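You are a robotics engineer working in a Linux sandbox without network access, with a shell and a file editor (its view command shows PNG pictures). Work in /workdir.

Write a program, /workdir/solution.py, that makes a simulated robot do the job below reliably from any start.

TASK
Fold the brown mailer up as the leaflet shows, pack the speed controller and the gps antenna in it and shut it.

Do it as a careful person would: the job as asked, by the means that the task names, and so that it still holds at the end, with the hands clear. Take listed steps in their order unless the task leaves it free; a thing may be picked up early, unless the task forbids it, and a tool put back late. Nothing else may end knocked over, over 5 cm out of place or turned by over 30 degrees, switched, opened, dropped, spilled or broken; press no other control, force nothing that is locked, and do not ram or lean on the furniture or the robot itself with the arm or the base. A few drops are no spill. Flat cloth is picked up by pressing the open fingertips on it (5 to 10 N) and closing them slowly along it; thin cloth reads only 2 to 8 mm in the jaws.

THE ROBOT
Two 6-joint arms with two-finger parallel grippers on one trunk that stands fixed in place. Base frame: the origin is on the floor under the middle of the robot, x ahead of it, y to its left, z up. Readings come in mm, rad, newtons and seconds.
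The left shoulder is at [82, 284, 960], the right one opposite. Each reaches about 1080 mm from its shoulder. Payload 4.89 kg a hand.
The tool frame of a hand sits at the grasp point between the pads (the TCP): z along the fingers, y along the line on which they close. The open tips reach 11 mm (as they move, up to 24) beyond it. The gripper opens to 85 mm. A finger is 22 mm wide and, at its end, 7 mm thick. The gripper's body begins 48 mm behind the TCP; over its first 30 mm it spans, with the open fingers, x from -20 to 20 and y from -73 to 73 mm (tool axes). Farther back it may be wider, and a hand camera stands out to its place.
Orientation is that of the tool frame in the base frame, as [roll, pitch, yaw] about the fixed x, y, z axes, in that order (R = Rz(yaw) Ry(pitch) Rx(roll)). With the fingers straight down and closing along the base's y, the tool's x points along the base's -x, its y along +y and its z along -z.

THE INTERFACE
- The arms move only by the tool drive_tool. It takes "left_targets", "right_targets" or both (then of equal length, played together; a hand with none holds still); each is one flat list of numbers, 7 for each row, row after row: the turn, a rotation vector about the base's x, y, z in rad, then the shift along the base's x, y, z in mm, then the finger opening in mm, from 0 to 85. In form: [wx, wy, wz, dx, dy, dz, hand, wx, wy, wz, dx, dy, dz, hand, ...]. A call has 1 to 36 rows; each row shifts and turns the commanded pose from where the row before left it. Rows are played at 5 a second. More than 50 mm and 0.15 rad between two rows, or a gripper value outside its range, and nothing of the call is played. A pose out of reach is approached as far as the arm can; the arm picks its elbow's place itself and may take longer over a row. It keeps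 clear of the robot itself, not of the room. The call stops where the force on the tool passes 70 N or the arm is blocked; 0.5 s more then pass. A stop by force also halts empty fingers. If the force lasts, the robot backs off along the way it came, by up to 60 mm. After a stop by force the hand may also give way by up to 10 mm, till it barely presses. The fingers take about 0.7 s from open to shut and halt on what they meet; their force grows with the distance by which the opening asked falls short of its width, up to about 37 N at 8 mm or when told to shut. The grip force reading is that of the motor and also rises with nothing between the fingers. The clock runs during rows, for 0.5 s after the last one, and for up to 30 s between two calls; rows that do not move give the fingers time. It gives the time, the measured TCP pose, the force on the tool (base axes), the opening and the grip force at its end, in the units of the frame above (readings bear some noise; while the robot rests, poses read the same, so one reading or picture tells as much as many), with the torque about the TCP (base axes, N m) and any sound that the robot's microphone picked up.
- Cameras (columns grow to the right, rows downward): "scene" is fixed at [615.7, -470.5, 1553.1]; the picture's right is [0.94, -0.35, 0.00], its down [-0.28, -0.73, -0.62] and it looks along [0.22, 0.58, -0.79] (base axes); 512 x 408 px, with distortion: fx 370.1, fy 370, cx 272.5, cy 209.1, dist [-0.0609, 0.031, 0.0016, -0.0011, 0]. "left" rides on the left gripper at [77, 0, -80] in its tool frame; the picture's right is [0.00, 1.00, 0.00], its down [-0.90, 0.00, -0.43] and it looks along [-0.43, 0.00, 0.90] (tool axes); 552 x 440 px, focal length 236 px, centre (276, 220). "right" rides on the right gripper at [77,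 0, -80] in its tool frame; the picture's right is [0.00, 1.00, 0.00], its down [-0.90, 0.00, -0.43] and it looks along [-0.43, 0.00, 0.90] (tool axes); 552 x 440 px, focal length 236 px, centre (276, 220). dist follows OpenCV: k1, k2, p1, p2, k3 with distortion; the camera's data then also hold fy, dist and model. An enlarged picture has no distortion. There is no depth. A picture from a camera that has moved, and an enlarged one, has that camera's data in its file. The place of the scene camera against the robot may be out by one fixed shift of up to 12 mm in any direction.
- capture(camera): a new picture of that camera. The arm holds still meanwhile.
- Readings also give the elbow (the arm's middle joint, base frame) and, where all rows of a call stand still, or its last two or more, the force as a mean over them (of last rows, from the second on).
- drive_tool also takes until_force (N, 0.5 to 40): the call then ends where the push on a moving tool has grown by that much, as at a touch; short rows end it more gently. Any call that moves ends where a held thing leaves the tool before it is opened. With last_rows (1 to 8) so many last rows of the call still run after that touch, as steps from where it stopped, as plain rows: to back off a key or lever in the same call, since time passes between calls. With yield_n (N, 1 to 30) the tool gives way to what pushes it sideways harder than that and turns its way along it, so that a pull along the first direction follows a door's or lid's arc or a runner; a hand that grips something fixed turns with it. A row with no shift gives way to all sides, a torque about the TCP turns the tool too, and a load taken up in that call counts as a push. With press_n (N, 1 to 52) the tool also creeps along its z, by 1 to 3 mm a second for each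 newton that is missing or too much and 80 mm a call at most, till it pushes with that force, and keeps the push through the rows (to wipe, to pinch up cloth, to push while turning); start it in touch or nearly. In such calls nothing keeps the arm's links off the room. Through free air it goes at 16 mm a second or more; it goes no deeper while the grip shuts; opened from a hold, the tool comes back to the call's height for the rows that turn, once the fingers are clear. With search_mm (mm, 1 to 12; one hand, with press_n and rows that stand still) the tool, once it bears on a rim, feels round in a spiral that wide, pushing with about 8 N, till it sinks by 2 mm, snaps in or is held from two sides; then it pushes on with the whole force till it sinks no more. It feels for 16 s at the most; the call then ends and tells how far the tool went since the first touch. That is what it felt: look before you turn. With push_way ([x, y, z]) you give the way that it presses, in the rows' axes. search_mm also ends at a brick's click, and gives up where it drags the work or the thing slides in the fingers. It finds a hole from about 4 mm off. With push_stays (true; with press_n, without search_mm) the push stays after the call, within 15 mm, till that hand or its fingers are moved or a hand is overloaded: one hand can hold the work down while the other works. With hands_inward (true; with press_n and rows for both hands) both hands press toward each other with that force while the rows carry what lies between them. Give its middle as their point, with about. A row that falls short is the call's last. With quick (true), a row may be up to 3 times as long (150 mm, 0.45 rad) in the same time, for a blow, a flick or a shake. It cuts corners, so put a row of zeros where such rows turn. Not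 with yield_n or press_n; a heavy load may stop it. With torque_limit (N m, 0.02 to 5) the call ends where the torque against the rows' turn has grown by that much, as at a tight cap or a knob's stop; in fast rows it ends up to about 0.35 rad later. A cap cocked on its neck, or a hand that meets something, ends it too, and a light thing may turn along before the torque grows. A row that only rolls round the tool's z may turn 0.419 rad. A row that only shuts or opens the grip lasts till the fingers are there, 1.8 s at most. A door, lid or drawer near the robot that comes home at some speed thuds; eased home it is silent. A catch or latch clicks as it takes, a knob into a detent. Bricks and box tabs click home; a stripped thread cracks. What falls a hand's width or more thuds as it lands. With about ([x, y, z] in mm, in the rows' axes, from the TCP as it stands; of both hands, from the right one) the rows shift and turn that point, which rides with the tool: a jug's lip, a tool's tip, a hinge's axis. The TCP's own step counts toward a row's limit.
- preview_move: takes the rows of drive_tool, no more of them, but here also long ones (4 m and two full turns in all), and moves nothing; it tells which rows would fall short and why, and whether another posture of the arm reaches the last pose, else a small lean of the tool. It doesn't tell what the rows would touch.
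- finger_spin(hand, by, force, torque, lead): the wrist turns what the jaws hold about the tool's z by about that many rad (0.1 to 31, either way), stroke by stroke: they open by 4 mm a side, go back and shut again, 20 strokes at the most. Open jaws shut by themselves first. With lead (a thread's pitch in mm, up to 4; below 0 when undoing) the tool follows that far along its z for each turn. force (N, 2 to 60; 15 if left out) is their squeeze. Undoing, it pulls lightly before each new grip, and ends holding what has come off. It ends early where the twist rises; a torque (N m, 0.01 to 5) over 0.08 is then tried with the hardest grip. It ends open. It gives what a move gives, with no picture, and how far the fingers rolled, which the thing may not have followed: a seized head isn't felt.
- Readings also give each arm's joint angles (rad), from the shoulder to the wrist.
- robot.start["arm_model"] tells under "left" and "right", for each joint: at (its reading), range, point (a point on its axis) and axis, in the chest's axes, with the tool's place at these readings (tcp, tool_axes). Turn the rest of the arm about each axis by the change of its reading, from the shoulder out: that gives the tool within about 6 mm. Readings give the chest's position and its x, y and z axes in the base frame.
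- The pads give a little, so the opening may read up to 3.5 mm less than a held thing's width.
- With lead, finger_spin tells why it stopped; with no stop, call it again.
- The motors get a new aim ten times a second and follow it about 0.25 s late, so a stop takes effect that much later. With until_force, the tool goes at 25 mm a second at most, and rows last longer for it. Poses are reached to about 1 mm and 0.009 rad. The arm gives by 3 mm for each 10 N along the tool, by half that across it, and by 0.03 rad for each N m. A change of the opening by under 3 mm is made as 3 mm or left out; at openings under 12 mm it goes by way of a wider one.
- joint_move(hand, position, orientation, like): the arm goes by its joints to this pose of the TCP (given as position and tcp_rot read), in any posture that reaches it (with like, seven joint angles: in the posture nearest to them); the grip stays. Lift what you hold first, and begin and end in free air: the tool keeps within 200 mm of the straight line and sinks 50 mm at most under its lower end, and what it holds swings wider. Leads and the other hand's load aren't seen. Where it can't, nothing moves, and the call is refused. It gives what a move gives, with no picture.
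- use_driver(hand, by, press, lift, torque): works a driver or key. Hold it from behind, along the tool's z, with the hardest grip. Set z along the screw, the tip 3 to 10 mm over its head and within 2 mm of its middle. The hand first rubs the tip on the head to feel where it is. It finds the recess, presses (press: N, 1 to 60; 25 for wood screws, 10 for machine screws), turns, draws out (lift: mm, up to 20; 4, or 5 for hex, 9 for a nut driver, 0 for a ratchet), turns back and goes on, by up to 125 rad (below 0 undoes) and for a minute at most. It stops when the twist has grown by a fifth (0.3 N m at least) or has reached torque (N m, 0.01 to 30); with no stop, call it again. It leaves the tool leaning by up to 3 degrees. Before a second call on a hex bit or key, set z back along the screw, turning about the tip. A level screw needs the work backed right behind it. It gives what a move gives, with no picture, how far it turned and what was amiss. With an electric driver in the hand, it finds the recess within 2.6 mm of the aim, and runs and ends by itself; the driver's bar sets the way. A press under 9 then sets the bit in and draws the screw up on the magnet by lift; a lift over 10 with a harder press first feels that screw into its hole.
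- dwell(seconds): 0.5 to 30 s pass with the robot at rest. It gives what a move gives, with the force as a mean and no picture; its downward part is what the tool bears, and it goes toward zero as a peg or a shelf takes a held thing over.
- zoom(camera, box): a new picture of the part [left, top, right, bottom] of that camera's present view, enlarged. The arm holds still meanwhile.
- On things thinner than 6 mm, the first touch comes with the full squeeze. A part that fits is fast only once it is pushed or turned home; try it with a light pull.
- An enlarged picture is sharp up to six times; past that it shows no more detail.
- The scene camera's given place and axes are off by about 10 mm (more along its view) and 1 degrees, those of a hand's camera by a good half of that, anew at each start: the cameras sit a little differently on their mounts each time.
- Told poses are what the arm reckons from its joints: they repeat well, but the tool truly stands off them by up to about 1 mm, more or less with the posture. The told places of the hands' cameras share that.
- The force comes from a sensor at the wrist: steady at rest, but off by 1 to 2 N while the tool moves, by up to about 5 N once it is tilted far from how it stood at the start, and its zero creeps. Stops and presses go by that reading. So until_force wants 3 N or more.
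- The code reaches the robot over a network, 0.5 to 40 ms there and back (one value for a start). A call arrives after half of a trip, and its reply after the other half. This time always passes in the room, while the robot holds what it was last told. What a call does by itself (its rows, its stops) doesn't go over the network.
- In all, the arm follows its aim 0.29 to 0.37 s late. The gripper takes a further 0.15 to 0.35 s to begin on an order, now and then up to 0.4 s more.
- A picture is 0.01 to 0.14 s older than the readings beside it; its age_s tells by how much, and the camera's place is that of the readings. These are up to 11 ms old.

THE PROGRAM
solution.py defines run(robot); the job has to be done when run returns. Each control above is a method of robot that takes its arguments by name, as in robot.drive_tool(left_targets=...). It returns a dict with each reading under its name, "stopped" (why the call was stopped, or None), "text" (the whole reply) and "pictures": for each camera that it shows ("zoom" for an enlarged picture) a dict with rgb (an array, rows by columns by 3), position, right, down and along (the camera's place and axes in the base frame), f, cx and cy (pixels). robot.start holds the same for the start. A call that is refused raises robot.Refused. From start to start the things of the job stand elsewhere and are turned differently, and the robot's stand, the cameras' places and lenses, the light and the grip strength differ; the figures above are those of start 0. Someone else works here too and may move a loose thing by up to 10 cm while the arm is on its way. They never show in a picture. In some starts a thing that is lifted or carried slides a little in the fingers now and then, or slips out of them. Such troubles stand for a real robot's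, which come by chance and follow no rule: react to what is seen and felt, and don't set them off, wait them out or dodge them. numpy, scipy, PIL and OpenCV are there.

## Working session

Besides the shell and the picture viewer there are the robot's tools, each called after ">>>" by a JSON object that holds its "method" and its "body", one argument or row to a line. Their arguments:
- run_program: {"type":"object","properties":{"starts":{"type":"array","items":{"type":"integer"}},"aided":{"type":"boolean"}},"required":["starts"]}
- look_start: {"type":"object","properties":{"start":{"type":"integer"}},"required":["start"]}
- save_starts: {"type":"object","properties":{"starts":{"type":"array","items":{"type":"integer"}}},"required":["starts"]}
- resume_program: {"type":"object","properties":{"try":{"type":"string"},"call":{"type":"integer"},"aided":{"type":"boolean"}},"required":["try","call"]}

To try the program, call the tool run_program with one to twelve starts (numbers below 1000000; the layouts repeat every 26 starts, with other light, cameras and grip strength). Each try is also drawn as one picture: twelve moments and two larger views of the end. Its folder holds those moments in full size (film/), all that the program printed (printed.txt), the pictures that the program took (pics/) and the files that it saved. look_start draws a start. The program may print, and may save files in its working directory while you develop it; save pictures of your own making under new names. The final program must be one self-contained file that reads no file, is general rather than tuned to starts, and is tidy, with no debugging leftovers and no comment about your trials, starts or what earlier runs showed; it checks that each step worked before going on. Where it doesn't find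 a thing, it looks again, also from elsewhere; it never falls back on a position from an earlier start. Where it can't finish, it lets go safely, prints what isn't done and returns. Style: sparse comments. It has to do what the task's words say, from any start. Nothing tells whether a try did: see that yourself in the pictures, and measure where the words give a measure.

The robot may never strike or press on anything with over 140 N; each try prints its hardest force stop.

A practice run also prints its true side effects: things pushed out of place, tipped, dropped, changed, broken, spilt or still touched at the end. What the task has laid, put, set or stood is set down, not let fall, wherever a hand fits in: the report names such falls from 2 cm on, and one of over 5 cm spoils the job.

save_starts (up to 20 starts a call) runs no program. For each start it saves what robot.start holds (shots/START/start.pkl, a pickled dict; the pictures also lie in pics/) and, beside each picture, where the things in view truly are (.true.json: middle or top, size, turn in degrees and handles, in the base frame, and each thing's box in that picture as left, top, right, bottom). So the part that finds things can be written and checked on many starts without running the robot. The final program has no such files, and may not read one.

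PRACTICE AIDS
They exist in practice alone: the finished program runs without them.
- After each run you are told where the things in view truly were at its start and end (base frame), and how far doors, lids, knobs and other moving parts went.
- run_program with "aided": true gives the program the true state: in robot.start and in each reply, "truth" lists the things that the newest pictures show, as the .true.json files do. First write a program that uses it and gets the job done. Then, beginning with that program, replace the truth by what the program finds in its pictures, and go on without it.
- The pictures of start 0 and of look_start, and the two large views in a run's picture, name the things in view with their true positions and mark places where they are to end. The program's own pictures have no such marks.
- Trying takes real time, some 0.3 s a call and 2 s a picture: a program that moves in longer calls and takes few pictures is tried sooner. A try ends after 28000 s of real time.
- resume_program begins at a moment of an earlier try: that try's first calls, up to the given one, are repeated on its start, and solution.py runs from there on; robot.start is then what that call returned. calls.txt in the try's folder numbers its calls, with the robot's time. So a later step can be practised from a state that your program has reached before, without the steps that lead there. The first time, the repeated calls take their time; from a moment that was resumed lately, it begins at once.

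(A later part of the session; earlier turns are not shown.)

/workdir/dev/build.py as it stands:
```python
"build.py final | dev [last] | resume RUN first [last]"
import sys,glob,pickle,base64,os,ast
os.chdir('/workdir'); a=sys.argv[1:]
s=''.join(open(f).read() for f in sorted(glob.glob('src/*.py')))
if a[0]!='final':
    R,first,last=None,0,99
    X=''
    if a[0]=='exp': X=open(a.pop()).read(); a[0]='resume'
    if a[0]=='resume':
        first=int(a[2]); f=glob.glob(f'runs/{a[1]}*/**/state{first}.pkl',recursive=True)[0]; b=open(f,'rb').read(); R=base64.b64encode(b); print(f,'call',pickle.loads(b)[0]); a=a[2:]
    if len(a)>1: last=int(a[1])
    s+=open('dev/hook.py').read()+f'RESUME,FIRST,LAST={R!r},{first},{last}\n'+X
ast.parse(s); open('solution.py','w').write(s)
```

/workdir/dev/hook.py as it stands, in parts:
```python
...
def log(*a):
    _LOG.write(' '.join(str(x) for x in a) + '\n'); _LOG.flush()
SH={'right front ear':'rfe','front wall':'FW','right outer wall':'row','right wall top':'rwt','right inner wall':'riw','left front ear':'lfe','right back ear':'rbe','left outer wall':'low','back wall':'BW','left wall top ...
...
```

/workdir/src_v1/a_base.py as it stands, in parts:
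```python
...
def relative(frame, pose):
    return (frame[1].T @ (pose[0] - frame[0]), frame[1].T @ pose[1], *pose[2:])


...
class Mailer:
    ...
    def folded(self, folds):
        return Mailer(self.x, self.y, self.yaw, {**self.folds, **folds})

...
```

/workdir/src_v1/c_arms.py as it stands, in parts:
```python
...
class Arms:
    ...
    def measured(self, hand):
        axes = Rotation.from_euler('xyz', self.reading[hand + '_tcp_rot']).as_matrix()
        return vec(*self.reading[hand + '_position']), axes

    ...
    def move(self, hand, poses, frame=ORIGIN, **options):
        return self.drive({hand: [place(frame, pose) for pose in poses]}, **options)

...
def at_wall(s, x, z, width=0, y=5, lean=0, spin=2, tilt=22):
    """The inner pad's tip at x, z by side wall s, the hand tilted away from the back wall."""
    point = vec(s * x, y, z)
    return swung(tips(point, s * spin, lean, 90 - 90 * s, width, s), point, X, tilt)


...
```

>>> {"method": "run_program", "body": {
  "starts": [0,24,5],
  "aided": true
}}

```text
start 0: the program ran to its end; ended at 259 s after 132 calls; force stops 0; side effects: rp mailer front is still touched; rp mailer right inner is still touched; picture: runs/038_start0/film.png
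truly, at the start (base frame, mm): brown mailer middle [807.0, 227.0, 741.0], turned -158.0 degrees; speed controller middle [946.0, 401.0, 748.0], turned 38.0 degrees; brown mailer inside top [809.0, 223.0, 743.0], turned -158.0 degrees; gps antenna middle [826.0, -288.0, 748.0], turned -12.0 degrees; brown mailer right front ear middle [682.0, 261.0, 741.0], turned to -0.0 degrees (shut 90.0, open 0.0); brown mailer front wall middle [776.0, 301.0, 741.0], turned to 0.0 degrees (shut 90.0, open 0.0); brown mailer right outer wall middle [703.0, 184.0, 741.0], turned to -0.0 degrees (shut 90.0, open 0.0); brown mailer right wall top middle [672.0, 171.0, 741.0], turned to -0.0 degrees (shut 90.0, open 0.0); brown mailer right inner wall middle [643.0, 159.0, 741.0], turned to -0.0 degrees (shut 90.0, open 0.0); brown mailer left front ear middle [871.0, 339.0, 741.0], turned to -0.0 degrees (shut 90.0, open 0.0); brown mailer right back ear middle [743.0, 114.0, 741.0], turned to 0.0 degrees (shut 90.0, open 0.0); brown mailer left outer wall middle [912.0, 270.0, 741.0], turned to -0.0 degrees (shut 90.0, open 0.0); brown mailer back wall middle [838.0, 152.0, 741.0], turned to -0.0 degrees (shut 90.0, open 0.0); brown mailer left wall top middle [942.0, 282.0, 741.0], turned to -0.0 degrees (shut 90.0, open 0.0); brown mailer left inner wall middle [972.0, 295.0, 741.0], turned to -0.0 degrees (shut 90.0, open 0.0); brown mailer left back ear middle [932.0, 192.0, 741.0], turned to 0.0 degrees (shut 90.0, open 0.0)
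truly, at the end (base frame, mm): brown mailer middle [698.0, -62.0, 805.0], turned 76.0 degrees; speed controller middle [769.0, 490.0, 748.0], turned 0.0 degrees; brown mailer inside top [698.0, -62.0, 800.0], turned 76.0 degrees; gps antenna middle [765.0, -420.0, 748.0], turned -30.0 degrees; brown mailer left front ear middle [634.0, -157.0, 846.0], turned to 0.1 degrees (shut 90.0, open 0.0); brown mailer right inner wall middle [662.0, 44.0, 799.0], turned to 69.2 degrees (shut 90.0, open 0.0); brown mailer front wall middle [657.0, -57.0, 856.0], turned to 73.1 degrees (shut 90.0, open 0.0); brown mailer right front ear middle [677.0, 24.0, 842.0], turned to 84.2 degrees (shut 90.0, open 0.0); brown mailer right wall top middle [681.0, 67.0, 805.0], turned to 39.5 degrees (shut 90.0, open 0.0); brown mailer right outer wall middle [701.0, 42.0, 809.0], turned to 50.7 degrees (shut 90.0, open 0.0); brown mailer left outer wall middle [672.0, -171.0, 793.0], turned to 0.5 degrees (shut 90.0, open 0.0); brown mailer right back ear middle [698.0, 28.0, 773.0], turned to 79.8 degrees (shut 90.0, open 0.0); brown mailer left wall top middle [664.0, -203.0, 790.0], turned to -0.1 degrees (shut 90.0, open 0.0); brown mailer right lid wing middle [636.0, 58.0, 723.0], turned to 0.2 degrees (shut 90.0, open 0.0); brown mailer left back ear middle [663.0, -152.0, 734.0], turned to 0.3 degrees (shut 90.0, open 0.0); brown mailer back wall middle [685.0, -53.0, 744.0], turned to 82.0 degrees (shut 90.0, open 0.0)
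truly, parts that move: brown mailer right front ear turns from 90 (shut) to 0 (open) degrees: -0 at the start, -0 to 90 on the way, 84.2 at the end; brown mailer front wall turns from 90 (shut) to 0 (open) degrees: 0 at the start, -1.6 to 118.5 on the way, 73.1 at the end; brown mailer right outer wall turns from 90 (shut) to 0 (open) degrees: -0 at the start, -1.5 to 90.4 on the way, 50.7 at the end; brown mailer right wall top turns from 90 (shut) to 0 (open) degrees: -0 at the start, -0 to 74.2 on the way, 39.5 at the end; brown mailer right inner wall turns from 90 (shut) to 0 (open) degrees: -0 at the start, -0 to 117.5 on the way, 69.2 at the end; brown mailer left front ear turns from 90 (shut) to 0 (open) degrees: -0 at the start, -0 to 0.1 on the way, 0.1 at the end; brown mailer right back ear turns from 90 (shut) to 0 (open) degrees: 0 at the start, 0 to 90 on the way, 79.8 at the end; brown mailer left outer wall turns from 90 (shut) to 0 (open) degrees: -0 at the start, -0.6 to 0.6 on the way, 0.5 at the end
Stopped: a side wall does not lock. Not done: fold the first side, fold the second side, pack the items, fold the wings, fold the tuck flap, shut the lid

start 24: the program ran to its end; ended at 438 s after 212 calls; force stops 0; side effects: none; picture: runs/038_start24/film.png
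truly, at the start (base frame, mm): brown mailer middle [768.0, 89.0, 741.0], turned -33.0 degrees; speed controller middle [659.0, 389.0, 748.0], turned 140.0 degrees; brown mailer inside top [770.0, 92.0, 743.0], turned -33.0 degrees; gps antenna middle [869.0, -314.0, 748.0], turned -164.0 degrees; brown mailer left lid wing middle [777.0, 274.0, 741.0], turned to 0.0 degrees (shut 90.0, open 0.0); brown mailer left back ear middle [725.0, 211.0, 741.0], turned to 0.0 degrees (shut 90.0, open 0.0); brown mailer left inner wall middle [619.0, 186.0, 741.0], turned to -0.0 degrees (shut 90.0, open 0.0); brown mailer left wall top middle [646.0, 168.0, 741.0], turned to -0.0 degrees (shut 90.0, open 0.0); brown mailer left outer wall middle [673.0, 150.0, 741.0], turned to -0.0 degrees (shut 90.0, open 0.0); brown mailer right front ear middle [811.0, -34.0, 741.0], turned to -0.0 degrees (shut 90.0, open 0.0); brown mailer lid middle [855.0, 223.0, 741.0], turned to -0.0 degrees (shut 90.0, open 0.0); brown mailer front wall middle [724.0, 21.0, 741.0], turned to 0.0 degrees (shut 90.0, open 0.0); brown mailer back wall middle [812.0, 157.0, 741.0], turned to -0.0 degrees (shut 90.0, open 0.0); brown mailer tuck flap middle [896.0, 287.0, 741.0], turned to -0.0 degrees (shut 90.0, open 0.0); brown mailer left front ear middle [639.0, 78.0, 741.0], turned to -0.0 degrees (shut 90.0, open 0.0); brown mailer right outer wall middle [863.0, 27.0, 741.0], turned to -0.0 degrees (shut 90.0, open 0.0)
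truly, at the end (base frame, mm): brown mailer middle [736.0, -4.0, 741.0], turned 116.0 degrees; speed controller middle [719.0, 28.0, 751.0], turned 28.0 degrees; gps antenna middle [750.0, -253.0, 748.0], turned -4.0 degrees; brown mailer right lid wing middle [706.0, 57.0, 821.0], turned to 99.1 degrees (shut 90.0, open 0.0); brown mailer tuck flap middle [754.0, 4.0, 898.0], turned to -43.7 degrees (shut 90.0, open 0.0); brown mailer right wall top middle [701.0, 67.0, 801.0], turned to 80.6 degrees (shut 90.0, open 0.0); brown mailer left lid wing middle [768.0, -70.0, 821.0], turned to 87.8 degrees (shut 90.0, open 0.0); brown mailer lid middle [722.0, -11.0, 836.0], turned to 43.4 degrees (shut 90.0, open 0.0); brown mailer right outer wall middle [699.0, 70.0, 771.0], turned to 89.6 degrees (shut 90.0, open 0.0); brown mailer left wall top middle [772.0, -76.0, 801.0], turned to 80.5 degrees (shut 90.0, open 0.0); brown mailer back wall middle [690.0, -27.0, 771.0], turned to 91.0 degrees (shut 90.0, open 0.0); brown mailer left inner wall middle [770.0, -73.0, 773.0], turned to 98.8 degrees (shut 90.0, open 0.0); brown mailer left outer wall middle [773.0, -79.0, 771.0], turned to 89.6 degrees (shut 90.0, open 0.0); brown mailer left front ear middle [798.0, -63.0, 770.0], turned to 89.4 degrees (shut 90.0, open 0.0); brown mailer front wall middle [783.0, 18.0, 771.0], turned to 89.5 degrees (shut 90.0, open 0.0); leaflet middle [1069.0, -35.0, 873.0], turned -109.0 degrees
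truly, parts that move: brown mailer left lid wing turns from 90 (shut) to 0 (open) degrees: 0 at the start, -1.4 to 88.8 on the way, 87.8 at the end; brown mailer left back ear turns from 90 (shut) to 0 (open) degrees: 0 at the start, 0 to 89.9 on the way, 89.5 at the end; brown mailer left inner wall turns from 90 (shut) to 0 (open) degrees: -0 at the start, -0 to 110.1 on the way, 98.8 at the end; brown mailer left wall top turns from 90 (shut) to 0 (open) degrees: -0 at the start, -0.1 to 99.2 on the way, 80.5 at the end; brown mailer left outer wall turns from 90 (shut) to 0 (open) degrees: -0 at the start, -0.3 to 90.4 on the way, 89.6 at the end; brown mailer right front ear turns from 90 (shut) to 0 (open) degrees: -0 at the start, -0.1 to 90 on the way, 89.5 at the end; brown mailer lid turns from 90 (shut) to 0 (open) degrees: -0 at the start, -1.1 to 83.9 on the way, 43.4 at the end; brown mailer front wall turns from 90 (shut) to 0 (open) degrees: 0 at the start, -0.3 to 118.4 on the way, 89.5 at the end
The mailer is packed and shut.

start 5: the program ran to its end; ended at 229 s after 106 calls; force stops 0; side effects: rp mailer front is still touched; picture: runs/038_start5/film.png
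truly, at the start (base frame, mm): brown mailer middle [751.0, -48.0, 741.0], turned -124.0 degrees; speed controller middle [793.0, 317.0, 748.0], turned -54.0 degrees; brown mailer inside top [754.0, -50.0, 743.0], turned -124.0 degrees; gps antenna middle [784.0, -269.0, 748.0], turned 128.0 degrees; brown mailer right inner wall middle [651.0, -195.0, 741.0], turned to -0.0 degrees (shut 90.0, open 0.0); brown mailer right wall top middle [669.0, -169.0, 741.0], turned to -0.0 degrees (shut 90.0, open 0.0); brown mailer right back ear middle [759.0, -177.0, 741.0], turned to 0.0 degrees (shut 90.0, open 0.0); brown mailer right outer wall middle [687.0, -142.0, 741.0], turned to -0.0 degrees (shut 90.0, open 0.0); brown mailer right lid wing middle [831.0, -216.0, 741.0], turned to 0.0 degrees (shut 90.0, open 0.0); brown mailer left front ear middle [742.0, 81.0, 741.0], turned to -0.0 degrees (shut 90.0, open 0.0); brown mailer right front ear middle [627.0, -88.0, 741.0], turned to -0.0 degrees (shut 90.0, open 0.0); brown mailer front wall middle [684.0, -3.0, 741.0], turned to 0.0 degrees (shut 90.0, open 0.0); brown mailer left wall top middle [832.0, 73.0, 741.0], turned to -0.0 degrees (shut 90.0, open 0.0); brown mailer left outer wall middle [814.0, 46.0, 741.0], turned to -0.0 degrees (shut 90.0, open 0.0); brown mailer left inner wall middle [850.0, 99.0, 741.0], turned to -0.0 degrees (shut 90.0, open 0.0); brown mailer back wall middle [818.0, -94.0, 741.0], turned to -0.0 degrees (shut 90.0, open 0.0)
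truly, at the end (base frame, mm): brown mailer middle [661.0, -77.0, 796.0], turned 71.0 degrees; speed controller middle [793.0, 317.0, 748.0], turned -54.0 degrees; brown mailer inside top [660.0, -76.0, 792.0], turned 71.0 degrees; gps antenna middle [666.0, -420.0, 748.0], turned 116.0 degrees; brown mailer front wall middle [632.0, -67.0, 853.0], turned to 77.4 degrees (shut 90.0, open 0.0); brown mailer left front ear middle [599.0, -164.0, 852.0], turned to 0.0 degrees (shut 90.0, open 0.0); brown mailer right inner wall middle [632.0, 32.0, 794.0], turned to 68.2 degrees (shut 90.0, open 0.0); brown mailer right wall top middle [654.0, 53.0, 795.0], turned to 40.2 degrees (shut 90.0, open 0.0); brown mailer right front ear middle [656.0, 11.0, 831.0], turned to 85.1 degrees (shut 90.0, open 0.0); brown mailer right lid wing middle [590.0, 47.0, 742.0], turned to 0.2 degrees (shut 90.0, open 0.0); brown mailer left outer wall middle [624.0, -184.0, 795.0], turned to -0.7 degrees (shut 90.0, open 0.0); brown mailer right outer wall middle [673.0, 27.0, 796.0], turned to 50.5 degrees (shut 90.0, open 0.0); brown mailer right back ear middle [662.0, 9.0, 766.0], turned to 86.2 degrees (shut 90.0, open 0.0); brown mailer back wall middle [635.0, -68.0, 743.0], turned to 90.0 degrees (shut 90.0, open 0.0); brown mailer left wall top middle [614.0, -215.0, 795.0], turned to -0.1 degrees (shut 90.0, open 0.0); brown mailer left back ear middle [603.0, -165.0, 743.0], turned to 0.4 degrees (shut 90.0, open 0.0)
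truly, parts that move: brown mailer right inner wall turns from 90 (shut) to 0 (open) degrees: -0 at the start, -0 to 116.4 on the way, 68.2 at the end; brown mailer right wall top turns from 90 (shut) to 0 (open) degrees: -0 at the start, -0.1 to 76.7 on the way, 40.2 at the end; brown mailer right back ear turns from 90 (shut) to 0 (open) degrees: 0 at the start, 0 to 90 on the way, 86.2 at the end; brown mailer right outer wall turns from 90 (shut) to 0 (open) degrees: -0 at the start, -1.8 to 90.4 on the way, 50.5 at the end; brown mailer right lid wing turns from 90 (shut) to 0 (open) degrees: 0 at the start, 0 to 0.7 on the way, 0.2 at the end; brown mailer left front ear turns from 90 (shut) to 0 (open) degrees: -0 at the start, -0 to -0 on the way, 0 at the end; brown mailer right front ear turns from 90 (shut) to 0 (open) degrees: -0 at the start, -0 to 90 on the way, 85.1 at the end; brown mailer front wall turns from 90 (shut) to 0 (open) degrees: 0 at the start, -0.8 to 118.1 on the way, 77.4 at the end
Stopped: a side wall does not lock. Not done: fold the first side, fold the second side, pack the items, fold the wings, fold the tuck flap, shut the lid
```

```bash
cd /workdir; sed -n '/== step 1/,$p' runs/038_start0/log.txt | cut -c1-200 | grep -v "^\[.*\] capture" | awk '{$1=$1};1' | sed -n '1,200p' | grep -v 'look\|rest:' | head -130
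```

```text
== step 1 fold the front wall after call 18 edge 680.5392561514844
[19] 40s pick:689<clear_way:732 lF=[0 0 0] w=82.5
ITEM[20] {'spe': array([-1.4, -0.6])}
[21] 41s pick:696<clear_way:732 lF=[-1 0 0] w=82.5
[22] 43s pick:697<clear_way:732 lF=[0 0 0] w=82.5
[23] 44s pick:698<clear_way:732 lF=[0 0 0] w=38.1
[24] 45s clear_way:736<lay_at_edge:779 lF=[ 0 0 -1] w=38.1 spe[946, 402, 773]
[25] 47s clear_way:737<lay_at_edge:779 lF=[ 0 0 -1] w=38.1 spe[768, 490, 774]
[26] 48s set_down:709<clear_way:738 lF=[ 0 0 -1] w=38.1 spe[769, 490, 762]
[27] 49s set_down:710<clear_way:738 lF=[0 0 2] w=38.1 spe[769, 490, 748]
[28] 50s set_down:711<clear_way:738 lF=[0 0 0] w=58.0
[29] 51s set_down:712<clear_way:738 lF=[0 0 0] w=58.0
[30] 54s find_item:671<clear_way:740 lF=[ 0 0 -1] w=85.2
ITEM[31] {'spe': array([-0.3, -0.4])}
[32] 58s pick:689<clear_way:732 rF=[0 0 0] w=79.0
ITEM[33] {'gps': array([-0.2, 1.2])}
[34] 59s pick:696<clear_way:732 rF=[0 1 0] w=79.0 gps[876, -324, 748]
[35] 60s pick:697<clear_way:732 rF=[0 0 0] w=79.0
[36] 62s pick:698<clear_way:732 rF=[0 0 0] w=40.3
[37] 63s pick:700<clear_way:732 rF=[0 0 0] w=80.3
[38] 65s pick:701<clear_way:732 rF=[0 0 0] w=80.3
[39] 66s pick:689<clear_way:732 rF=[1 0 0] w=80.3
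ITEM[40] {'gps': array([-0.4, 0.3])}
[41] 68s pick:689<clear_way:732 rF=[0 0 0] w=80.3
ITEM[42] {'gps': array([-0.7, -0. ])}
[43] 69s pick:696<clear_way:732 rF=[0 1 0] w=80.3
[44] 70s pick:697<clear_way:732 rF=[ 0 0 -1] w=80.3
[45] 72s pick:698<clear_way:732 rF=[0 0 0] w=51.5
[46] 73s clear_way:736<lay_at_edge:779 rF=[ 0 0 -1] w=51.5 gps[876, -324, 773]
[47] 74s clear_way:737<lay_at_edge:779 rF=[ 0 0 -1] w=51.5 gps[765, -420, 773]
[48] 75s set_down:709<clear_way:738 rF=[0 0 0] w=51.5 gps[765, -420, 761]
[49] 76s set_down:710<clear_way:738 rF=[0 0 2] w=51.5 gps[765, -420, 748]
[50] 78s set_down:711<clear_way:738 rF=[0 0 0] w=72.5
[51] 79s set_down:712<clear_way:738 rF=[ 0 0 -1] w=72.5
[52] 82s find_item:671<clear_way:740 rF=[ 0 1 -1] w=83.1
ITEM[53] {'gps': array([0.6, 1.4])}
[54] 89s drag:769<lay_at_edge:784 lF=[0 0 1] w=0.0 rF=[ 0 1 -1] w=0.0
[55] 91s drag:770<lay_at_edge:784 lF=[-3 -1 11] w=0.0 rF=[-2 1 10] w=0.0
[56] 98s drag:772<lay_at_edge:784 lF=[ 3 2 10] w=0.0 rF=[-4 -4 9] w=0.0 M(711 -34 741 y-115 t0)
[57] 99s drag:774<lay_at_edge:784 lF=[-1 0 -1] w=0.0 rF=[-1 1 -2] w=0.0 M(710 -34 742 y-114 t0)
[58] 106s find_blank:642<lay_at_edge:785 lF=[0 0 0] w=82.8 rF=[1 0 0] w=85.2
SEE[60] find_blank:646<lay_at_edge:785 2 710.3 -31.8 y-114.4 a=0.75 err [ 0.3 2.2 -0.4]
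[61] 113s drag:769<lay_at_edge:784 lF=[0 0 0] w=0.0 rF=[-1 0 -1] w=0.0
[62] 115s drag:770<lay_at_edge:784 lF=[-3 0 10] w=0.0 rF=[-3 1 10] w=0.0
[63] 117s drag:772<lay_at_edge:784 lF=[ 4 3 11] w=0.0 rF=[-3 -3 8] w=0.0 M(744 -100 742 y-88 t0)
[64] 118s drag:774<lay_at_edge:784 lF=[ 0 0 -1] w=0.0 rF=[-1 1 -1] w=0.0 M(743 -101 742 y-88 t0)
[65] 124s find_blank:642<lay_at_edge:785 lF=[0 0 0] w=85.2 rF=[1 0 0] w=85.2
SEE[67] find_blank:646<lay_at_edge:785 2 743.0 -99.4 y-88.3 a=0.77 err [ 0. 1.6 -0.3]
[69] 132s raise_front:827 rF=[2 1 0] w=30.4
[70] 135s raise_front:828 lF=[0 0 1] w=0.0
[71] 137s raise_front:829 lF=[-4 2 14] w=0.0 M(743 -101 741 y-88 t0)
[72] 141s raise_front:830 rF=[-1 1 -2] w=6.5 M(746 -101 741 y-88 t0) FW=31
[73] 142s raise_front:831 rF=[3 2 2] w=2.8 FW=34
[74] 144s raise_front:832 lF=[0 0 0] w=0.0
[76] 149s bring:806<raise_front:843 rF=[1 0 6] w=2.8 M(743 -101 741 y-88 t0) FW=90
[77] 154s bring:806<raise_front:844 rF=[-3 1 8] w=3.1 M(818 -96 741 y45 t0)
[78] 156s bring:806<raise_front:845 rF=[-3 -2 8] w=2.8 M(802 -21 742 y90 t0)
[79] 158s observe:656<follow:810 lF=[-1 0 1] w=85.2 M(802 -20 742 y90 t0)
SEE[80] observe:659<follow:810 1 802.1 -22.7 y90.1 a=0.51 {'front': 90} err [ 0.1 -2.7 0.1]
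SEE[80] observe:659<follow:810 1 802.1 -22.7 y90.0 a=0.50 {'front': 90} err [ 0.1 -2.7 0. ]
[81] 159s observe:656<follow:810 lF=[ 0 0 -1] w=85.2
SEE[82] observe:659<follow:810 1 801.9 -20.2 y90.2 a=0.91 {'front': 89} err [-0.1 -0.2 0.2]
== step 2 fold the back wall after call 82 edge 680.5392561514844
[83] 164s raise_back:853 lF=[-2 0 -2] w=0.0
[84] 165s raise_back:854 lF=[-2 0 -1] w=0.0
[85] 167s raise_back:855 lF=[-6 2 15] w=0.0 M(802 -20 741 y90 t0)
[86] 171s bring:806<raise_back:856 rF=[ 2 -4 8] w=3.1 M(749 -21 793 y89 t91) FW=-0 BW=91
[87] 173s bring:806<raise_back:857 rF=[-7 -2 12] w=2.8 M(721 -21 784 y90 t124) BW=124
[88] 176s bring:806<raise_back:858 rF=[ 2 -2 8] w=2.8 M(765 -20 791 y90 t74) FW=16 BW=74
[89] 178s raise_back:859 lF=[-3 0 -2] w=0.0
[90] 181s bring:806<raise_back:861 rF=[-3 0 8] w=3.1 M(803 -19 741 y90 t0) FW=90 BW=52
[91] 183s bring:806<raise_back:862 rF=[0 0 5] w=2.8 M(805 -20 741 y90 t0) FW=118
[92] 185s bring:806<raise_back:863 rF=[-3 0 8] w=2.8 M(803 -19 742 y90 t0) FW=85
[93] 189s observe:656<follow:810 lF=[0 0 0] w=84.9
SEE[94] observe:659<follow:810 1 802.8 -20.0 y89.9 a=0.61 {'front': 85, 'back': 53, 'lid': -2} err [-0.2 -1. -0.1]
SEE[94] observe:659<follow:810 1 802.8 -20.0 y89.9 a=0.62 {'front': 85, 'back': 53, 'lid': -2} err [-0.2 -1. -0.1]
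[95] 191s observe:656<follow:810 lF=[-1 0 -1] w=84.9
SEE[96] observe:659<follow:810 1 803.4 -19.8 y90.0 a=0.95 {'front': 85, 'back': 53, 'lid': -1} err [ 0.4 -0.8 -0. ]
== step 3 fold the first side after call 96 edge 680.5392561514844
[97] 193s fold_ears:876<fold_left_side:906 lF=[-1 0 0] w=0.0 M(803 -19 742 y90 t0)
[98] 197s fold_ears:877<fold_left_side:906 lF=[-1 0 -1] w=0.0 rfe=84
[99] 199s fold_ears:876<fold_left_side:906 lF=[-1 -1 0] w=0.0
[100] 203s fold_ears:877<fold_left_side:906 lF=[-1 -1 1] w=0.0 M(803 -20 742 y90 t0) rbe=79 BW=49
[102] 210s bring:806<fold_left_side:908 rF=[0 1 0] w=2.8 M(756 -20 793 y90 t82) FW=88 BW=82
[103] 211s bring:806<fold_left_side:909 rF=[0 0 7] w=3.1 M(757 -19 792 y90 t82)
[104] 213s roll_side:884<fold_left_side:910 lF=[0 0 0] w=0.0
[105] 217s roll_side:885<fold_left_side:910 lF=[-2 1 -1] w=0.0 rfe=89 row=85 rwt=5 riw=5 rbe=88
[106] 218s bring:806<roll_side:887 rF=[1 0 5] w=2.8 M(753 -19 793 y90 t86) FW=92 BW=86
[107] 221s roll_side:889<fold_left_side:910 lF=[-5 -1 -3] w=56.1 M(755 -20 793 y90 t87) row=87 rwt=74 riw=71
[108] 225s roll_side:890<fold_left_side:910 lF=[ 0 0 -2] w=12.4 M(753 -19 793 y91 t87) row=90 rwt=70 riw=107
[109] 226s roll_side:893<fold_left_side:910 lF=[-1 -1 -2] w=10.8 riw=110
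[110] 228s roll_side:894<fold_left_side:910 lF=[-5 0 -2] w=10.8 M(755 -20 793 y90 t87)
[111] 229s roll_side:895<fold_left_side:910 lF=[-6 1 -2] w=9.9
[112] 230s roll_side:898<fold_left_side:910 lF=[-4 -2 -2] w=18.0 rwt=68 riw=106
[113] 231s roll_side:899<fold_left_side:910 lF=[-2 -2 -2] w=18.3 M(754 -19 793 y90 t87) rwt=64
[114] 233s roll_side:893<fold_left_side:910 lF=[-2 2 -3] w=9.9 riw=115
[115] 235s roll_side:894<fold_left_side:910 lF=[-12 1 -2] w=9.9 M(758 -21 793 y89 t87) rwt=66 rbe=90
[116] 236s roll_side:895<fold_left_side:910 lF=[-12 1 -2] w=9.9 riw=113
[117] 238s roll_side:898<fold_left_side:910 lF=[-4 -1 -2] w=18.0 M(756 -20 793 y90 t88) FW=90 riw=107 BW=88
[118] 239s roll_side:899<fold_left_side:910 lF=[-3 -2 -3] w=18.0 M(755 -19 793 y90 t88) rwt=63
[119] 241s roll_side:893<fold_left_side:910 lF=[-3 0 -2] w=11.5 riw=114
[120] 243s roll_side:894<fold_left_side:910 lF=[-5 0 -1] w=11.2 M(756 -20 793 y90 t88) rwt=66 riw=112
[121] 244s roll_side:895<fold_left_side:910 lF=[-5 2 -3] w=9.9 riw=114
[122] 245s roll_side:898<fold_left_side:910 lF=[-4 -1 -2] w=18.0 rwt=65 riw=109
[123] 246s roll_side:899<fold_left_side:910 lF=[-2 -2 -2] w=18.0 M(755 -19 793 y90 t88) rwt=61
[124] 248s roll_side:893<fold_left_side:910 lF=[-4 0 -3] w=9.6 riw=118
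[125] 250s roll_side:894<fold_left_side:910 lF=[-12 0 -2] w=9.9 M(759 -21 793 y89 t88) rwt=64
[126] 250s roll_side:895<fold_left_side:910 lF=[-12 0 -2] w=9.9
[127] 253s roll_side:898<fold_left_side:910 lF=[-4 -1 -2] w=18.9 M(757 -20 793 y90 t89) riw=108
[128] 254s roll_side:899<fold_left_side:910 lF=[-2 -2 -2] w=18.9 M(756 -19 793 y90 t89) rwt=61
FAILED a side wall does not lock
[129] 255s let_go:1004 lF=[-4 -1 -3] w=32.9 rwt=59 riw=99
[130] 256s let_go:1005 lF=[-2 0 -3] w=32.9 rfe=86 row=52 rwt=39 riw=68
[131] 258s let_go:1004 rF=[ 0 2 -1] w=17.1 M(755 -19 793 y90 t89) FW=81
[132] 259s let_go:1005 rF=[ 0 3 -1] w=17.1 M(698 -62 805 y76 t104) rfe=84 FW=73 rbe=80 BW=82
END 132 259.1
```

```bash
cd /workdir && for d in 037_start21 038_start24 038_start5; do echo $d; grep -h "roll_side\|change_hands" runs/$d/log.txt | cut -c1-170 | sed 's/<fold_[a-z_]*:[0-9]*//; s/roll_side/rs/' | awk '{$1=$1};1' | head -26; done; sed -n '/== step 5/,$p' runs/038_start24/log.txt | cut -c1-200 | awk '{$1=$1};1'
```

```text
037_start21
[8] 209s rs:884 lF=[0 0 0] w=0.0
[9] 214s rs:885 lF=[0 3 0] w=0.0 M(753 -20 793 y90 t83) rfe=89 row=85 rwt=5 riw=4 rbe=88
[10] 215s bring:806<rs:887 rF=[0 3 7] w=3.1 M(750 -20 793 y90 t87) FW=91 BW=87
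[11] 218s rs:889 lF=[-1 3 2] w=56.7 row=90 rwt=99 riw=43
[12] 223s rs:890 lF=[1 3 2] w=14.8 M(747 -19 793 y92 t86) rwt=70 riw=109
[13] 224s rs:893 lF=[0 2 2] w=10.9
[14] 226s rs:894 lF=[-1 1 3] w=11.2 M(748 -19 793 y91 t86)
[15] 227s rs:895 lF=[0 3 3] w=9.9 M(747 -19 793 y91 t86)
[16] 229s rs:898 lF=[0 3 2] w=17.9 rwt=76 riw=104
[17] 230s rs:899 lF=[0 3 2] w=17.9
[18] 231s rs:893 lF=[1 3 2] w=10.4 M(747 -19 793 y92 t86) rwt=78 riw=102
[19] 233s rs:894 lF=[-2 4 3] w=10.4 M(748 -19 793 y91 t87) rwt=82 riw=98 !! heard: click
[20] 234s rs:895 lF=[-1 6 3] w=9.9
[21] 236s change_hands:914 lF=[0 3 2] w=9.9
[22] 239s change_hands:917 rF=[-1 4 0] w=16.1 M(748 -19 795 y91 t87)
[23] 240s change_hands:918 rF=[-1 3 0] w=16.1
[24] 243s rest:608<change_hands:919 rF=[ 0 0 -1] w=85.3 M(748 -19 796 y91 t87)
[32] 269s rs:884 rF=[ 0 -1 0] w=0.0 M(747 32 796 y91 t89) BW=89
[33] 273s rs:885 rF=[0 1 0] w=0.0 M(746 31 796 y90 t89) FW=89 lfe=89 low=85 lwt=5 liw=5
[34] 276s rs:889 rF=[-3 4 -1] w=56.7 M(749 32 796 y92 t89) low=90 lwt=99 liw=43 lbe=90
[35] 280s rs:890 rF=[ 2 5 -1] w=14.8 M(743 30 796 y89 t89) lwt=72 liw=103
[36] 282s rs:893 rF=[ 0 3 -1] w=11.2 M(743 29 795 y89 t89) lwt=74 liw=106 !! stopped in row 4 (right hand): the held thing left the tool; the
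[37] 283s rs:894 rF=[-4 0 -2] w=11.2 M(747 31 796 y91 t89) lwt=80 liw=100 !! heard: click
[38] 284s rs:895 rF=[-4 0 -1] w=10.9
038_start24
[98] 216s rs:884 lF=[0 0 1] w=0.0
[99] 221s rs:885 lF=[-1 0 2] w=0.0 M(726 -19 793 y90 t83) rfe=89 row=86 rwt=5 riw=4 rbe=89
[100] 222s bring:806<rs:887 rF=[ 2 -2 8] w=3.2 M(723 -19 793 y90 t87) FW=91 BW=87
[101] 225s rs:889 lF=[-2 -2 0] w=56.4 row=90 rwt=99 riw=44
[102] 228s rs:890 lF=[ 6 -1 0] w=15.6 M(719 -18 793 y92 t87) rwt=73 riw=99
[103] 230s rs:893 lF=[ 0 -1 1] w=10.8 M(718 -18 793 y92 t86) rwt=70 riw=109 !! stopped in row 4 (left hand): the held thing left the tool; the
[104] 232s rs:894 lF=[-4 0 1] w=10.8 M(721 -19 793 y91 t87)
[105] 233s rs:895 lF=[-3 0 1] w=9.7 M(720 -19 793 y91 t87)
[106] 234s rs:898 lF=[ 0 -1 1] w=17.7 M(719 -18 793 y92 t87) rwt=76 riw=103
[107] 235s rs:899 lF=[ 0 -1 1] w=18.1 M(720 -18 793 y92 t87)
[108] 237s rs:893 lF=[ 0 -1 1] w=10.4
[109] 239s rs:894 lF=[-3 1 1] w=10.4 M(723 -19 793 y91 t90) FW=88 rwt=81 riw=99 BW=90 !! heard: click
[110] 240s rs:895 lF=[-3 1 1] w=10.1
[111] 245s change_hands:914 lF=[-3 1 1] w=9.7
[112] 247s change_hands:917 rF=[ 2 -1 1] w=16.0 M(723 -20 795 y91 t90)
[113] 248s change_hands:918 rF=[ 2 -1 2] w=16.0
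[114] 251s rest:608<change_hands:919 rF=[0 0 0] w=85.1
[122] 277s rs:884 rF=[0 0 0] w=0.0 M(722 32 795 y91 t90)
[123] 282s rs:885 rF=[1 0 0] w=0.0 M(721 32 795 y90 t90) lfe=89 low=84 lwt=5 liw=4
[124] 286s rs:889 rF=[0 2 0] w=56.4 M(725 33 795 y92 t90) low=90 lwt=99 liw=44 lbe=90
[125] 289s rs:890 rF=[4 2 0] w=15.2 M(718 29 795 y88 t90) lwt=72 liw=103
[126] 291s rs:893 rF=[6 3 0] w=11.6 M(717 29 795 y88 t90) liw=108
[127] 293s rs:894 rF=[1 4 0] w=12.0 M(722 31 795 y91 t90)
[128] 294s rs:895 rF=[0 3 0] w=10.4 lwt=70 liw=110
[129] 295s rs:898 rF=[2 0 0] w=18.4 lwt=75 liw=104
[130] 296s rs:899 rF=[3 1 0] w=18.4 M(722 32 795 y91 t90)
038_start5
[78] 181s rs:884 lF=[ 0 -1 0] w=0.0 M(726 -19 793 y90 t82)
[79] 185s rs:885 lF=[1 1 0] w=0.0 M(726 -19 792 y91 t82) rfe=89 row=84 rwt=6 riw=5 rbe=88
[80] 186s bring:806<rs:887 rF=[ 2 -3 8] w=3.1 M(723 -19 793 y91 t86) FW=92 BW=86
[81] 189s rs:889 lF=[-1 1 2] w=56.1 M(724 -20 793 y90 t87) row=88 rwt=77 riw=71
[82] 193s rs:890 lF=[2 2 2] w=13.3 M(722 -18 793 y91 t87) row=90 rwt=71 riw=105
[83] 194s rs:893 lF=[3 0 1] w=10.9 M(721 -18 793 y91 t87) riw=110
[84] 196s rs:894 lF=[0 0 2] w=10.9 M(724 -19 793 y90 t86) rwt=68 !! stopped in row 7 (left hand): the held thing left the tool; the commanded p
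[85] 197s rs:895 lF=[0 2 1] w=9.9 riw=112
[86] 199s rs:898 lF=[0 1 2] w=18.0 riw=106
[87] 200s rs:899 lF=[1 0 3] w=18.0 M(723 -18 793 y90 t86) rwt=64
[88] 201s rs:893 lF=[1 3 2] w=11.2 M(723 -19 793 y90 t86) riw=113
[89] 203s rs:894 lF=[-1 3 0] w=10.9 M(728 -19 794 y90 t90) FW=88 rwt=68 riw=111 BW=90
[90] 204s rs:895 lF=[-2 3 2] w=9.9 M(728 -19 793 y90 t90) rbe=90
[91] 206s rs:898 lF=[0 0 3] w=18.0 M(727 -18 793 y90 t90) rwt=67 riw=106
[92] 207s rs:899 lF=[1 0 2] w=18.4 rwt=63
[93] 209s rs:893 lF=[1 4 2] w=9.9 M(727 -19 793 y90 t90) rwt=65 riw=115
[94] 211s rs:894 lF=[-6 4 2] w=9.9 M(731 -21 794 y88 t91)
[95] 213s rs:895 lF=[-5 3 2] w=9.9
[96] 215s rs:898 lF=[-1 1 2] w=18.4 M(729 -18 794 y89 t91) riw=106
[97] 216s rs:899 lF=[ 1 -1 2] w=18.4 M(728 -18 793 y90 t91) rwt=61
[98] 217s rs:893 lF=[1 3 2] w=9.9 M(728 -19 793 y90 t91) rwt=63 riw=116
[99] 219s rs:894 lF=[-5 2 2] w=10.5 M(732 -21 794 y88 t92)
[100] 221s rs:895 lF=[-5 2 2] w=9.9 M(732 -20 794 y88 t92)
[101] 223s rs:898 lF=[0 1 2] w=18.0 M(730 -19 794 y89 t92) riw=108
[102] 224s rs:899 lF=[1 0 2] w=18.4 M(728 -18 794 y90 t91) rwt=60 riw=106
== step 5 pack the items after call 139 edge 581.0530935798472
[140] 318s observe:656<pack:940 lF=[0 0 1] w=85.1 rF=[-1 -1 2] w=85.1
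SEE[142] observe:659<pack:940 2 713.8 0.0 y91.8 a=0.82 {'lid': 0} err [-1.2 0. -0.2]
[143] 320s pack:941 lF=[ 0 -1 0] w=85.1 rF=[1 1 0] w=85.1
[144] 324s pick:689<pack:942 lF=[ 0 -1 1] w=79.2
ITEM[145] {'spe': array([ 0.9, -0.4])}
[146] 325s pick:696<pack:942 lF=[ 0 -1 1] w=79.2
[147] 327s pick:697<pack:942 lF=[ 0 -1 0] w=79.2
[148] 328s pick:698<pack:942 lF=[ 0 -1 1] w=38.0
[149] 329s pack:946 lF=[ 0 -1 -1] w=38.0 spe[666, 419, 773]
[150] 336s pack:949 lF=[ 1 1 -2] w=38.0 spe[714, 32, 835]
[151] 337s set_down:709<pack:950 lF=[ 0 0 -1] w=38.0 spe[715, 33, 768]
[152] 338s set_down:710<pack:950 lF=[-1 1 1] w=38.0 spe[715, 33, 755]
[153] 340s set_down:711<pack:950 lF=[ 0 1 -1] w=45.2 spe[715, 32, 751]
[154] 341s set_down:712<pack:950 lF=[ 0 0 -2] w=45.2
[155] 343s pack:951 lF=[ 1 0 -1] w=45.2
[156] 346s observe:656<pack:940 lF=[0 0 1] w=85.1 rF=[ 0 -1 0] w=85.1
SEE[158] observe:659<pack:940 2 713.7 0.8 y91.8 a=0.84 {'lid': 1} err [-1.3 0.8 -0.2]
[159] 348s pack:941 lF=[ 0 -1 0] w=85.1 rF=[1 0 0] w=85.1
[160] 352s pick:689<pack:942 rF=[1 0 0] w=79.2
ITEM[161] {'gps': array([0.2, 0.5])}
[162] 353s pick:696<pack:942 rF=[0 0 0] w=79.2
[163] 355s pick:697<pack:942 rF=[0 0 0] w=79.2
[164] 356s pick:698<pack:942 rF=[0 0 0] w=51.1
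[165] 358s pack:946 rF=[ 1 0 -1] w=51.1 gps[665, -420, 774]
[166] 364s pack:949 rF=[-1 0 -1] w=40.1 gps[750, -253, 748] !! stopped in row 27 (right hand): the held thing left the tool; the commanded pose is now the measured one
[167] 365s pack:949 rF=[ 0 0 -1] w=40.1
[168] 368s pack:951 rF=[-1 0 0] w=40.1
== step 6 fold the wings after call 168 edge 581.0530935798472
[169] 371s observe:656<fold_wings:956 lF=[0 0 1] w=85.1 rF=[ 0 -1 1] w=85.1
SEE[171] observe:659<fold_wings:956 2 713.6 1.0 y91.8 a=0.85 {'lid': 1} err [-1.4 1. -0.2]
[172] 374s fold_wings:959 lF=[ 0 -1 0] w=45.6 rF=[ 0 -1 1] w=0.0
[173] 375s fold_wings:960 lF=[0 0 0] w=45.6
[174] 377s fold_wings:961 lF=[0 0 0] w=2.9 M(714 0 741 y92 t0)
[175] 382s fold_wings:963 rF=[-2 -2 2] w=0.0 M(713 0 742 y92 t0) lw=85
[176] 383s fold_wings:964 lF=[ 0 -1 0] w=40.1 M(713 0 741 y92 t0)
[177] 385s fold_wings:965 lF=[ 0 -1 -1] w=46.0
[178] 388s observe:656<fold_wings:956 lF=[-1 0 1] w=85.1 rF=[ 0 -1 1] w=84.7
SEE[180] observe:659<fold_wings:956 2 713.1 -1.1 y91.9 a=0.86 {'lid': 1} err [ 0.1 -1.1 -0.1]
[181] 391s fold_wings:959 lF=[0 0 2] w=0.0 rF=[0 0 0] w=44.8
[182] 392s fold_wings:960 rF=[ 0 -1 0] w=44.8
[183] 393s fold_wings:961 rF=[0 0 0] w=2.9
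[184] 398s fold_wings:963 lF=[0 1 0] w=0.0 M(713 0 742 y92 t0) rw=85
[185] 400s fold_wings:964 rF=[ 0 -1 -1] w=40.1 M(713 0 741 y92 t0)
[186] 402s fold_wings:965 rF=[0 0 0] w=46.0
== step 7 fold the tuck flap after call 186 edge 581.0530935798472
[187] 404s observe:656<fold_tuck:970 lF=[0 0 1] w=85.1 rF=[0 0 2] w=85.1
SEE[189] observe:659<fold_tuck:970 2 712.3 -0.3 y92.3 a=0.82 {'lid': 1, ('wing', 1): 82, ('wing', -1): 80} err [-0.7 -0.3 0.3]
[190] 406s fold_tuck:976 lF=[0 0 1] w=45.2
[191] 408s fold_tuck:977 lF=[-1 1 1] w=3.6 M(709 -27 742 y89 t0) rw=170 spe[711, 9, 751] !! stopped in row 5 (left hand): the held thing left the tool; the commanded pose is now the measured one
[192] 409s fold_tuck:978 lF=[-1 0 1] w=3.6 M(709 -27 741 y89 t0)
[193] 411s fold_tuck:979 rF=[ 0 -1 0] w=0.0 M(709 -27 742 y89 t0)
[194] 414s fold_tuck:980 rF=[ 0 0 -1] w=0.0 M(728 -2 742 y118 t1) LID=8 spe[711, 30, 752]
[195] 415s fold_tuck:981 lF=[-1 0 1] w=44.8 M(735 -4 741 y116 t0) rw=99 spe[719, 28, 751]
== step 8 shut the lid after call 195 edge 581.0530935798472
[196] 417s observe:656<shut:986 lF=[-1 0 1] w=85.1 rF=[ 0 -1 1] w=85.1
SEE[198] observe:659<shut:986 2 706.9 -14.1 y89.2 a=0.28 {'lid': 9, 'tuck': 36, ('wing', 1): 100, ('wing', -1): 80} err [-28.1 -10.1 -26.8]
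SEE[198] observe:659<shut:986 2 734.8 -4.9 y116.0 a=0.84 {'lid': 9, 'tuck': -2, ('wing', 1): 100, ('wing', -1): 85} err [-0.2 -0.9 0. ]
[199] 419s shut:989 lF=[ 0 -1 2] w=0.0
[200] 420s shut:990 lF=[ 0 -1 2] w=0.0
[201] 422s shut:991 lF=[-1 0 2] w=0.0
[202] 424s shut:992 rF=[0 0 0] w=36.5
[203] 426s shut:993 rF=[0 0 0] w=36.5 FW=90
[204] 431s shut:994 rF=[0 0 8] w=38.4 M(736 -3 741 y117 t0) lw=89 LID=84 TF=-86
[205] 432s shut:996 rF=[ 1 0 -1] w=35.9 M(736 -4 741 y116 t0) LID=45 TF=-44 !! stopped in row 3 (right hand): the held thing left the tool; the commanded pose is now the measured one
[206] 434s shut:997 lF=[-1 -1 1] w=0.0
[207] 436s observe:656<shut:999 lF=[-1 0 1] w=85.1 rF=[-1 -1 1] w=85.1
SEE[209] observe:659<shut:999 2 735.8 -3.7 y116.3 a=0.57 {'lid': 85} err [-0.2 0.3 0.3]
SEE[209] observe:659<shut:999 2 735.6 -4.6 y115.9 a=0.49 {'lid': 27} err [-0.4 -0.6 -0.1]
[210] 438s observe:656<shut:999 lF=[0 0 2] w=85.1 rF=[1 0 1] w=85.1
SEE[212] observe:659<shut:999 2 736.3 -2.9 y116.5 a=0.52 {'lid': 89} err [0.3 1.1 0.5]
SEE[212] observe:659<shut:999 2 737.3 -5.1 y116.9 a=0.66 {'lid': 45} err [ 1.3 -1.1 0.9]
END 212 437.5
```

```bash
cd /workdir && sed -n 1,107p dev/geo.py | grep -n -A28 "def hand_boxes\|def hand_pts\|def parts" | head -70; sed -n 100,112p runs/038_start0/calls.txt | cut -c1-120
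```

```text
64:def hand_pts(pose): 
65-    p,R,w=pose; return {q[0]:part_pts(*q)@R.T+p for q in hand_parts(w)}
66-def clear(pose,ang,c=A(0,0,0),M=np.eye(3),lim=4):
67-    out=[]
68-    for n,P in cloud(ang,c,M).items():
69-        for k,d in sdf_parts(P,pose).items():
70-            if d.min()-1.5<lim: out.append((round(float(d.min()-1.5),1),n,k))
71-    for k,P in hand_pts(pose).items():
72-        if P[:,2].min()-(740 if c[2]>600 else c[2])<lim: out.append((round(float(P[:,2].min()-(740 if c[2]>600 else c[2])),1),'table',k))
73-    return sorted(out)
74-def hand_gap(a,b):
75-    return min((round(float(d.min()),1),n,k) for n,P in hand_pts(a).items() for k,d in sdf_parts(P,b).items())
76-def ik(h,p,R):
77-    "joint angles (q1,q2,q4,q5,q6,q7) in the start posture's branch; None if out of reach; also points"
78-    if h=='right':
79-        S=np.diag([1.,-1,1]); r=ik('left',S@p,S@R@S)
80-        return r and (r[0],[S@x for x in r[1]])
81-    B=A(60,420,960); z=R[:,2]; W=p-242*z; d=W-B; rr=np.hypot(d[0],d[1])
82-    psi=np.arctan2(d[1],d[0])+np.arcsin(134/rr); er=A(np.cos(psi),np.sin(psi),0); el=A(-np.sin(psi),np.cos(psi),0); ez=A(0,0,1)
83-    beta=np.arctan2(-z@er,-z@ez); a=er*np.cos(beta)-ez*np.sin(beta); n=-ez*np.cos(beta)-er*np.sin(beta)
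84-    q6=np.pi/2+np.arctan2(np.cross(n,z)@a,n@z)
85-    V=d-100*a; x,y=V@er,V@ez; c4=(x*x+y*y-425**2-392**2)/(2*425*392)
86-    if c4>1: return None
87-    q4=np.arccos(c4); q2=np.arctan2(x,y)-np.arctan2(392*np.sin(q4),425+392*c4)
88-    q7=np.arctan2(np.cross(-a,R[:,0])@-z,-a@R[:,0])
89-    E=B+425*(np.sin(q2)*er+np.cos(q2)*ez); W1=B+x*er+y*ez
90-    return A(-psi,q2,q4,q2+q4-beta,q6,q7),[B-138*el,E-138*el,E-7*el,W1-7*el,W1-134*el,W]
91-def render(views,size=420):
92-    "views: list of (ang,[poses],(azimuth,elevation),label) in the mailer frame"
100 202.8 s drive_tool
101 205.6 s drive_tool
102 209.7 s drive_tool
103 210.6 s drive_tool
104 213.0 s drive_tool
105 217.0 s drive_tool
106 217.8 s drive_tool
107 221.4 s drive_tool
108 224.9 s drive_tool
109 226.3 s drive_tool
110 228.3 s drive_tool
111 229.3 s drive_tool
112 230.5 s drive_tool
```

```bash
cd /workdir && sed -n 28,63p dev/geo.py
```

```text
for n,v in PAN.items():
    P=np.array(v[3],np.float32); g=np.stack(np.meshgrid(np.arange(-210,211,4.),np.arange(-112,262,4.)),-1).reshape(-1,2)
    g=g[[cv2.pointPolygonTest(P,(float(a),float(b)),False)>=0 for a,b in g]]
    e=np.vstack([np.linspace(P[i-1],P[i],int(np.linalg.norm(P[i-1]-P[i])/2)+2) for i in range(len(P))])
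    g=np.vstack([g,e]); _S[n]=np.c_[g,np.full(len(g),1.5)]
def cloud(ang,c=A(0,0,0),M=np.eye(3)): return {n:_S[n]@R.T+t for n,(R,t) in frames(ang,c,M).items()}
def tiplen(w): return 11+np.sqrt(57.5**2-(37-(85.4-w)/2)**2)-44
def hand_parts(w):
    "(name, centre, axes, half sizes) in the tool frame"
    t=tiplen(w); I=np.eye(3); out=[]
    def bar(n,a,b,hx,ht):
        a,b=A(0,*a),A(0,*b); d=b-a; L=np.linalg.norm(d); z=d/L
        out.append((n,(a+b)/2,np.c_[A(1,0,0),np.cross(z,A(1,0,0)),z],A(hx,ht,L/2+ht*.6)))
    for s,k in ((1,'+'),(-1,'-')):
        out.append(('pad'+k,A(0,s*(w/2+3.6),t-18.75),I,A(11,3.6,18.75)))
        out.append(('back'+k,A(0,s*(w/2+10.2),t-26),I,A(8,3.2,19)))
        j=(s*(w/2+7.5),t-44.5); k2=(s*(w/2+25.5),t-51)
        d=np.clip((85.4-w)/85.4,0,1); el=(s*(30.6+31.7*np.cos(np.radians(-6.8+46*d))),-83.5+31.7*np.sin(np.radians(-6.8+46*d)))
        bar('inner'+k,(s*13.2,-77.5),j,19.5,5.5); bar('foll'+k,j,k2,13.5,6); bar('coup'+k,k2,el,13.5,6); bar('drv'+k,el,(s*30.6,-83.5),10,6)
    out.append(('palm',A(0,0,-75),I,A(30,25,12))); out.append(('body',A(0,0,-100),I,A(33,42,18)))
    out.append(('cyl',A(0,0,-190),I,A(39,39,105)))
    out.append(('cam',A(84,0,-95),rot((0,1,0),-25.5),A(16,16,16))); out.append(('stalk',A(54,0,-112),rot((0,1,0),-25.5),A(24,7,7)))
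    out.append(('plug',A(-48,0,-108),I,A(12,18,28)))
    return out
def sdf_parts(P,pose):
    p,R,w=pose; Q=(P-p)@R; o={}
    for n,c,ax,h in hand_parts(w):
        q=np.abs((Q-c)@ax)
        q=np.c_[np.hypot(q[:,0],q[:,1])-h[0],q[:,2]-h[2]] if n=='cyl' else q-h
        o[n]=np.linalg.norm(np.maximum(q,0),axis=1)+np.minimum(q.max(1),0)
    return o
_C=np.array([(i,j,k) for i in (-1,1) for j in (-1,1) for k in (-1,1)],float)
_G=np.array([(i,j,k) for i in np.linspace(-1,1,5) for j in np.linspace(-1,1,5) for k in np.linspace(-1,1,7) if max(abs(i),abs(j),abs(k))==1])
def part_pts(n,c,ax,h,dense=True):
    if n=='cyl': return c+np.array([(h[0]*np.cos(a),h[0]*np.sin(a),z) for a in np.linspace(0,6.283,16,endpoint=False) for z in np.linspace(-h[2],h[2],12 if dense else 2)])
    return c+((_G if dense else _C)*h)@ax.T
```

```bash
cd /workdir && cat > dev/x2.py <<'EOF'
def experiment(job):
    arms=job.arms; s=1; hand='left'
    job.mailer=job.mailer.folded({'bottom': 89, 'back': 89, 'front': 88}); frame=job.mailer.panel['bottom']
    def st(): log('     ',{SH[k]:SPY.T[k]['now'] for k in ('right outer wall','right wall top','right inner wall','front wall','back wall')}, relative(frame,arms.measured(hand))[0]+24*relative(frame,arms.measured(hand))[1][:,2])
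    def W(gap,z): return at_wall(s,85-gap,z,gap,y=28,tilt=38)
    arms.move(hand,[W(14,30)],frame,step=10); st()
    for z in (24,20,17,14,12):
        arms.move(hand,[W(13,z)]*3,frame); st()
        if arms.reading['left_wrist_force'][0]<-8: break
    for g in (11,9,7):
        arms.move(hand,[W(g,z)]*4,frame); st()
EOF
python3 dev/build.py exp 038_start0 3 dev/x2.py
```

```text
runs/038_start0/state3.pkl call 96
```

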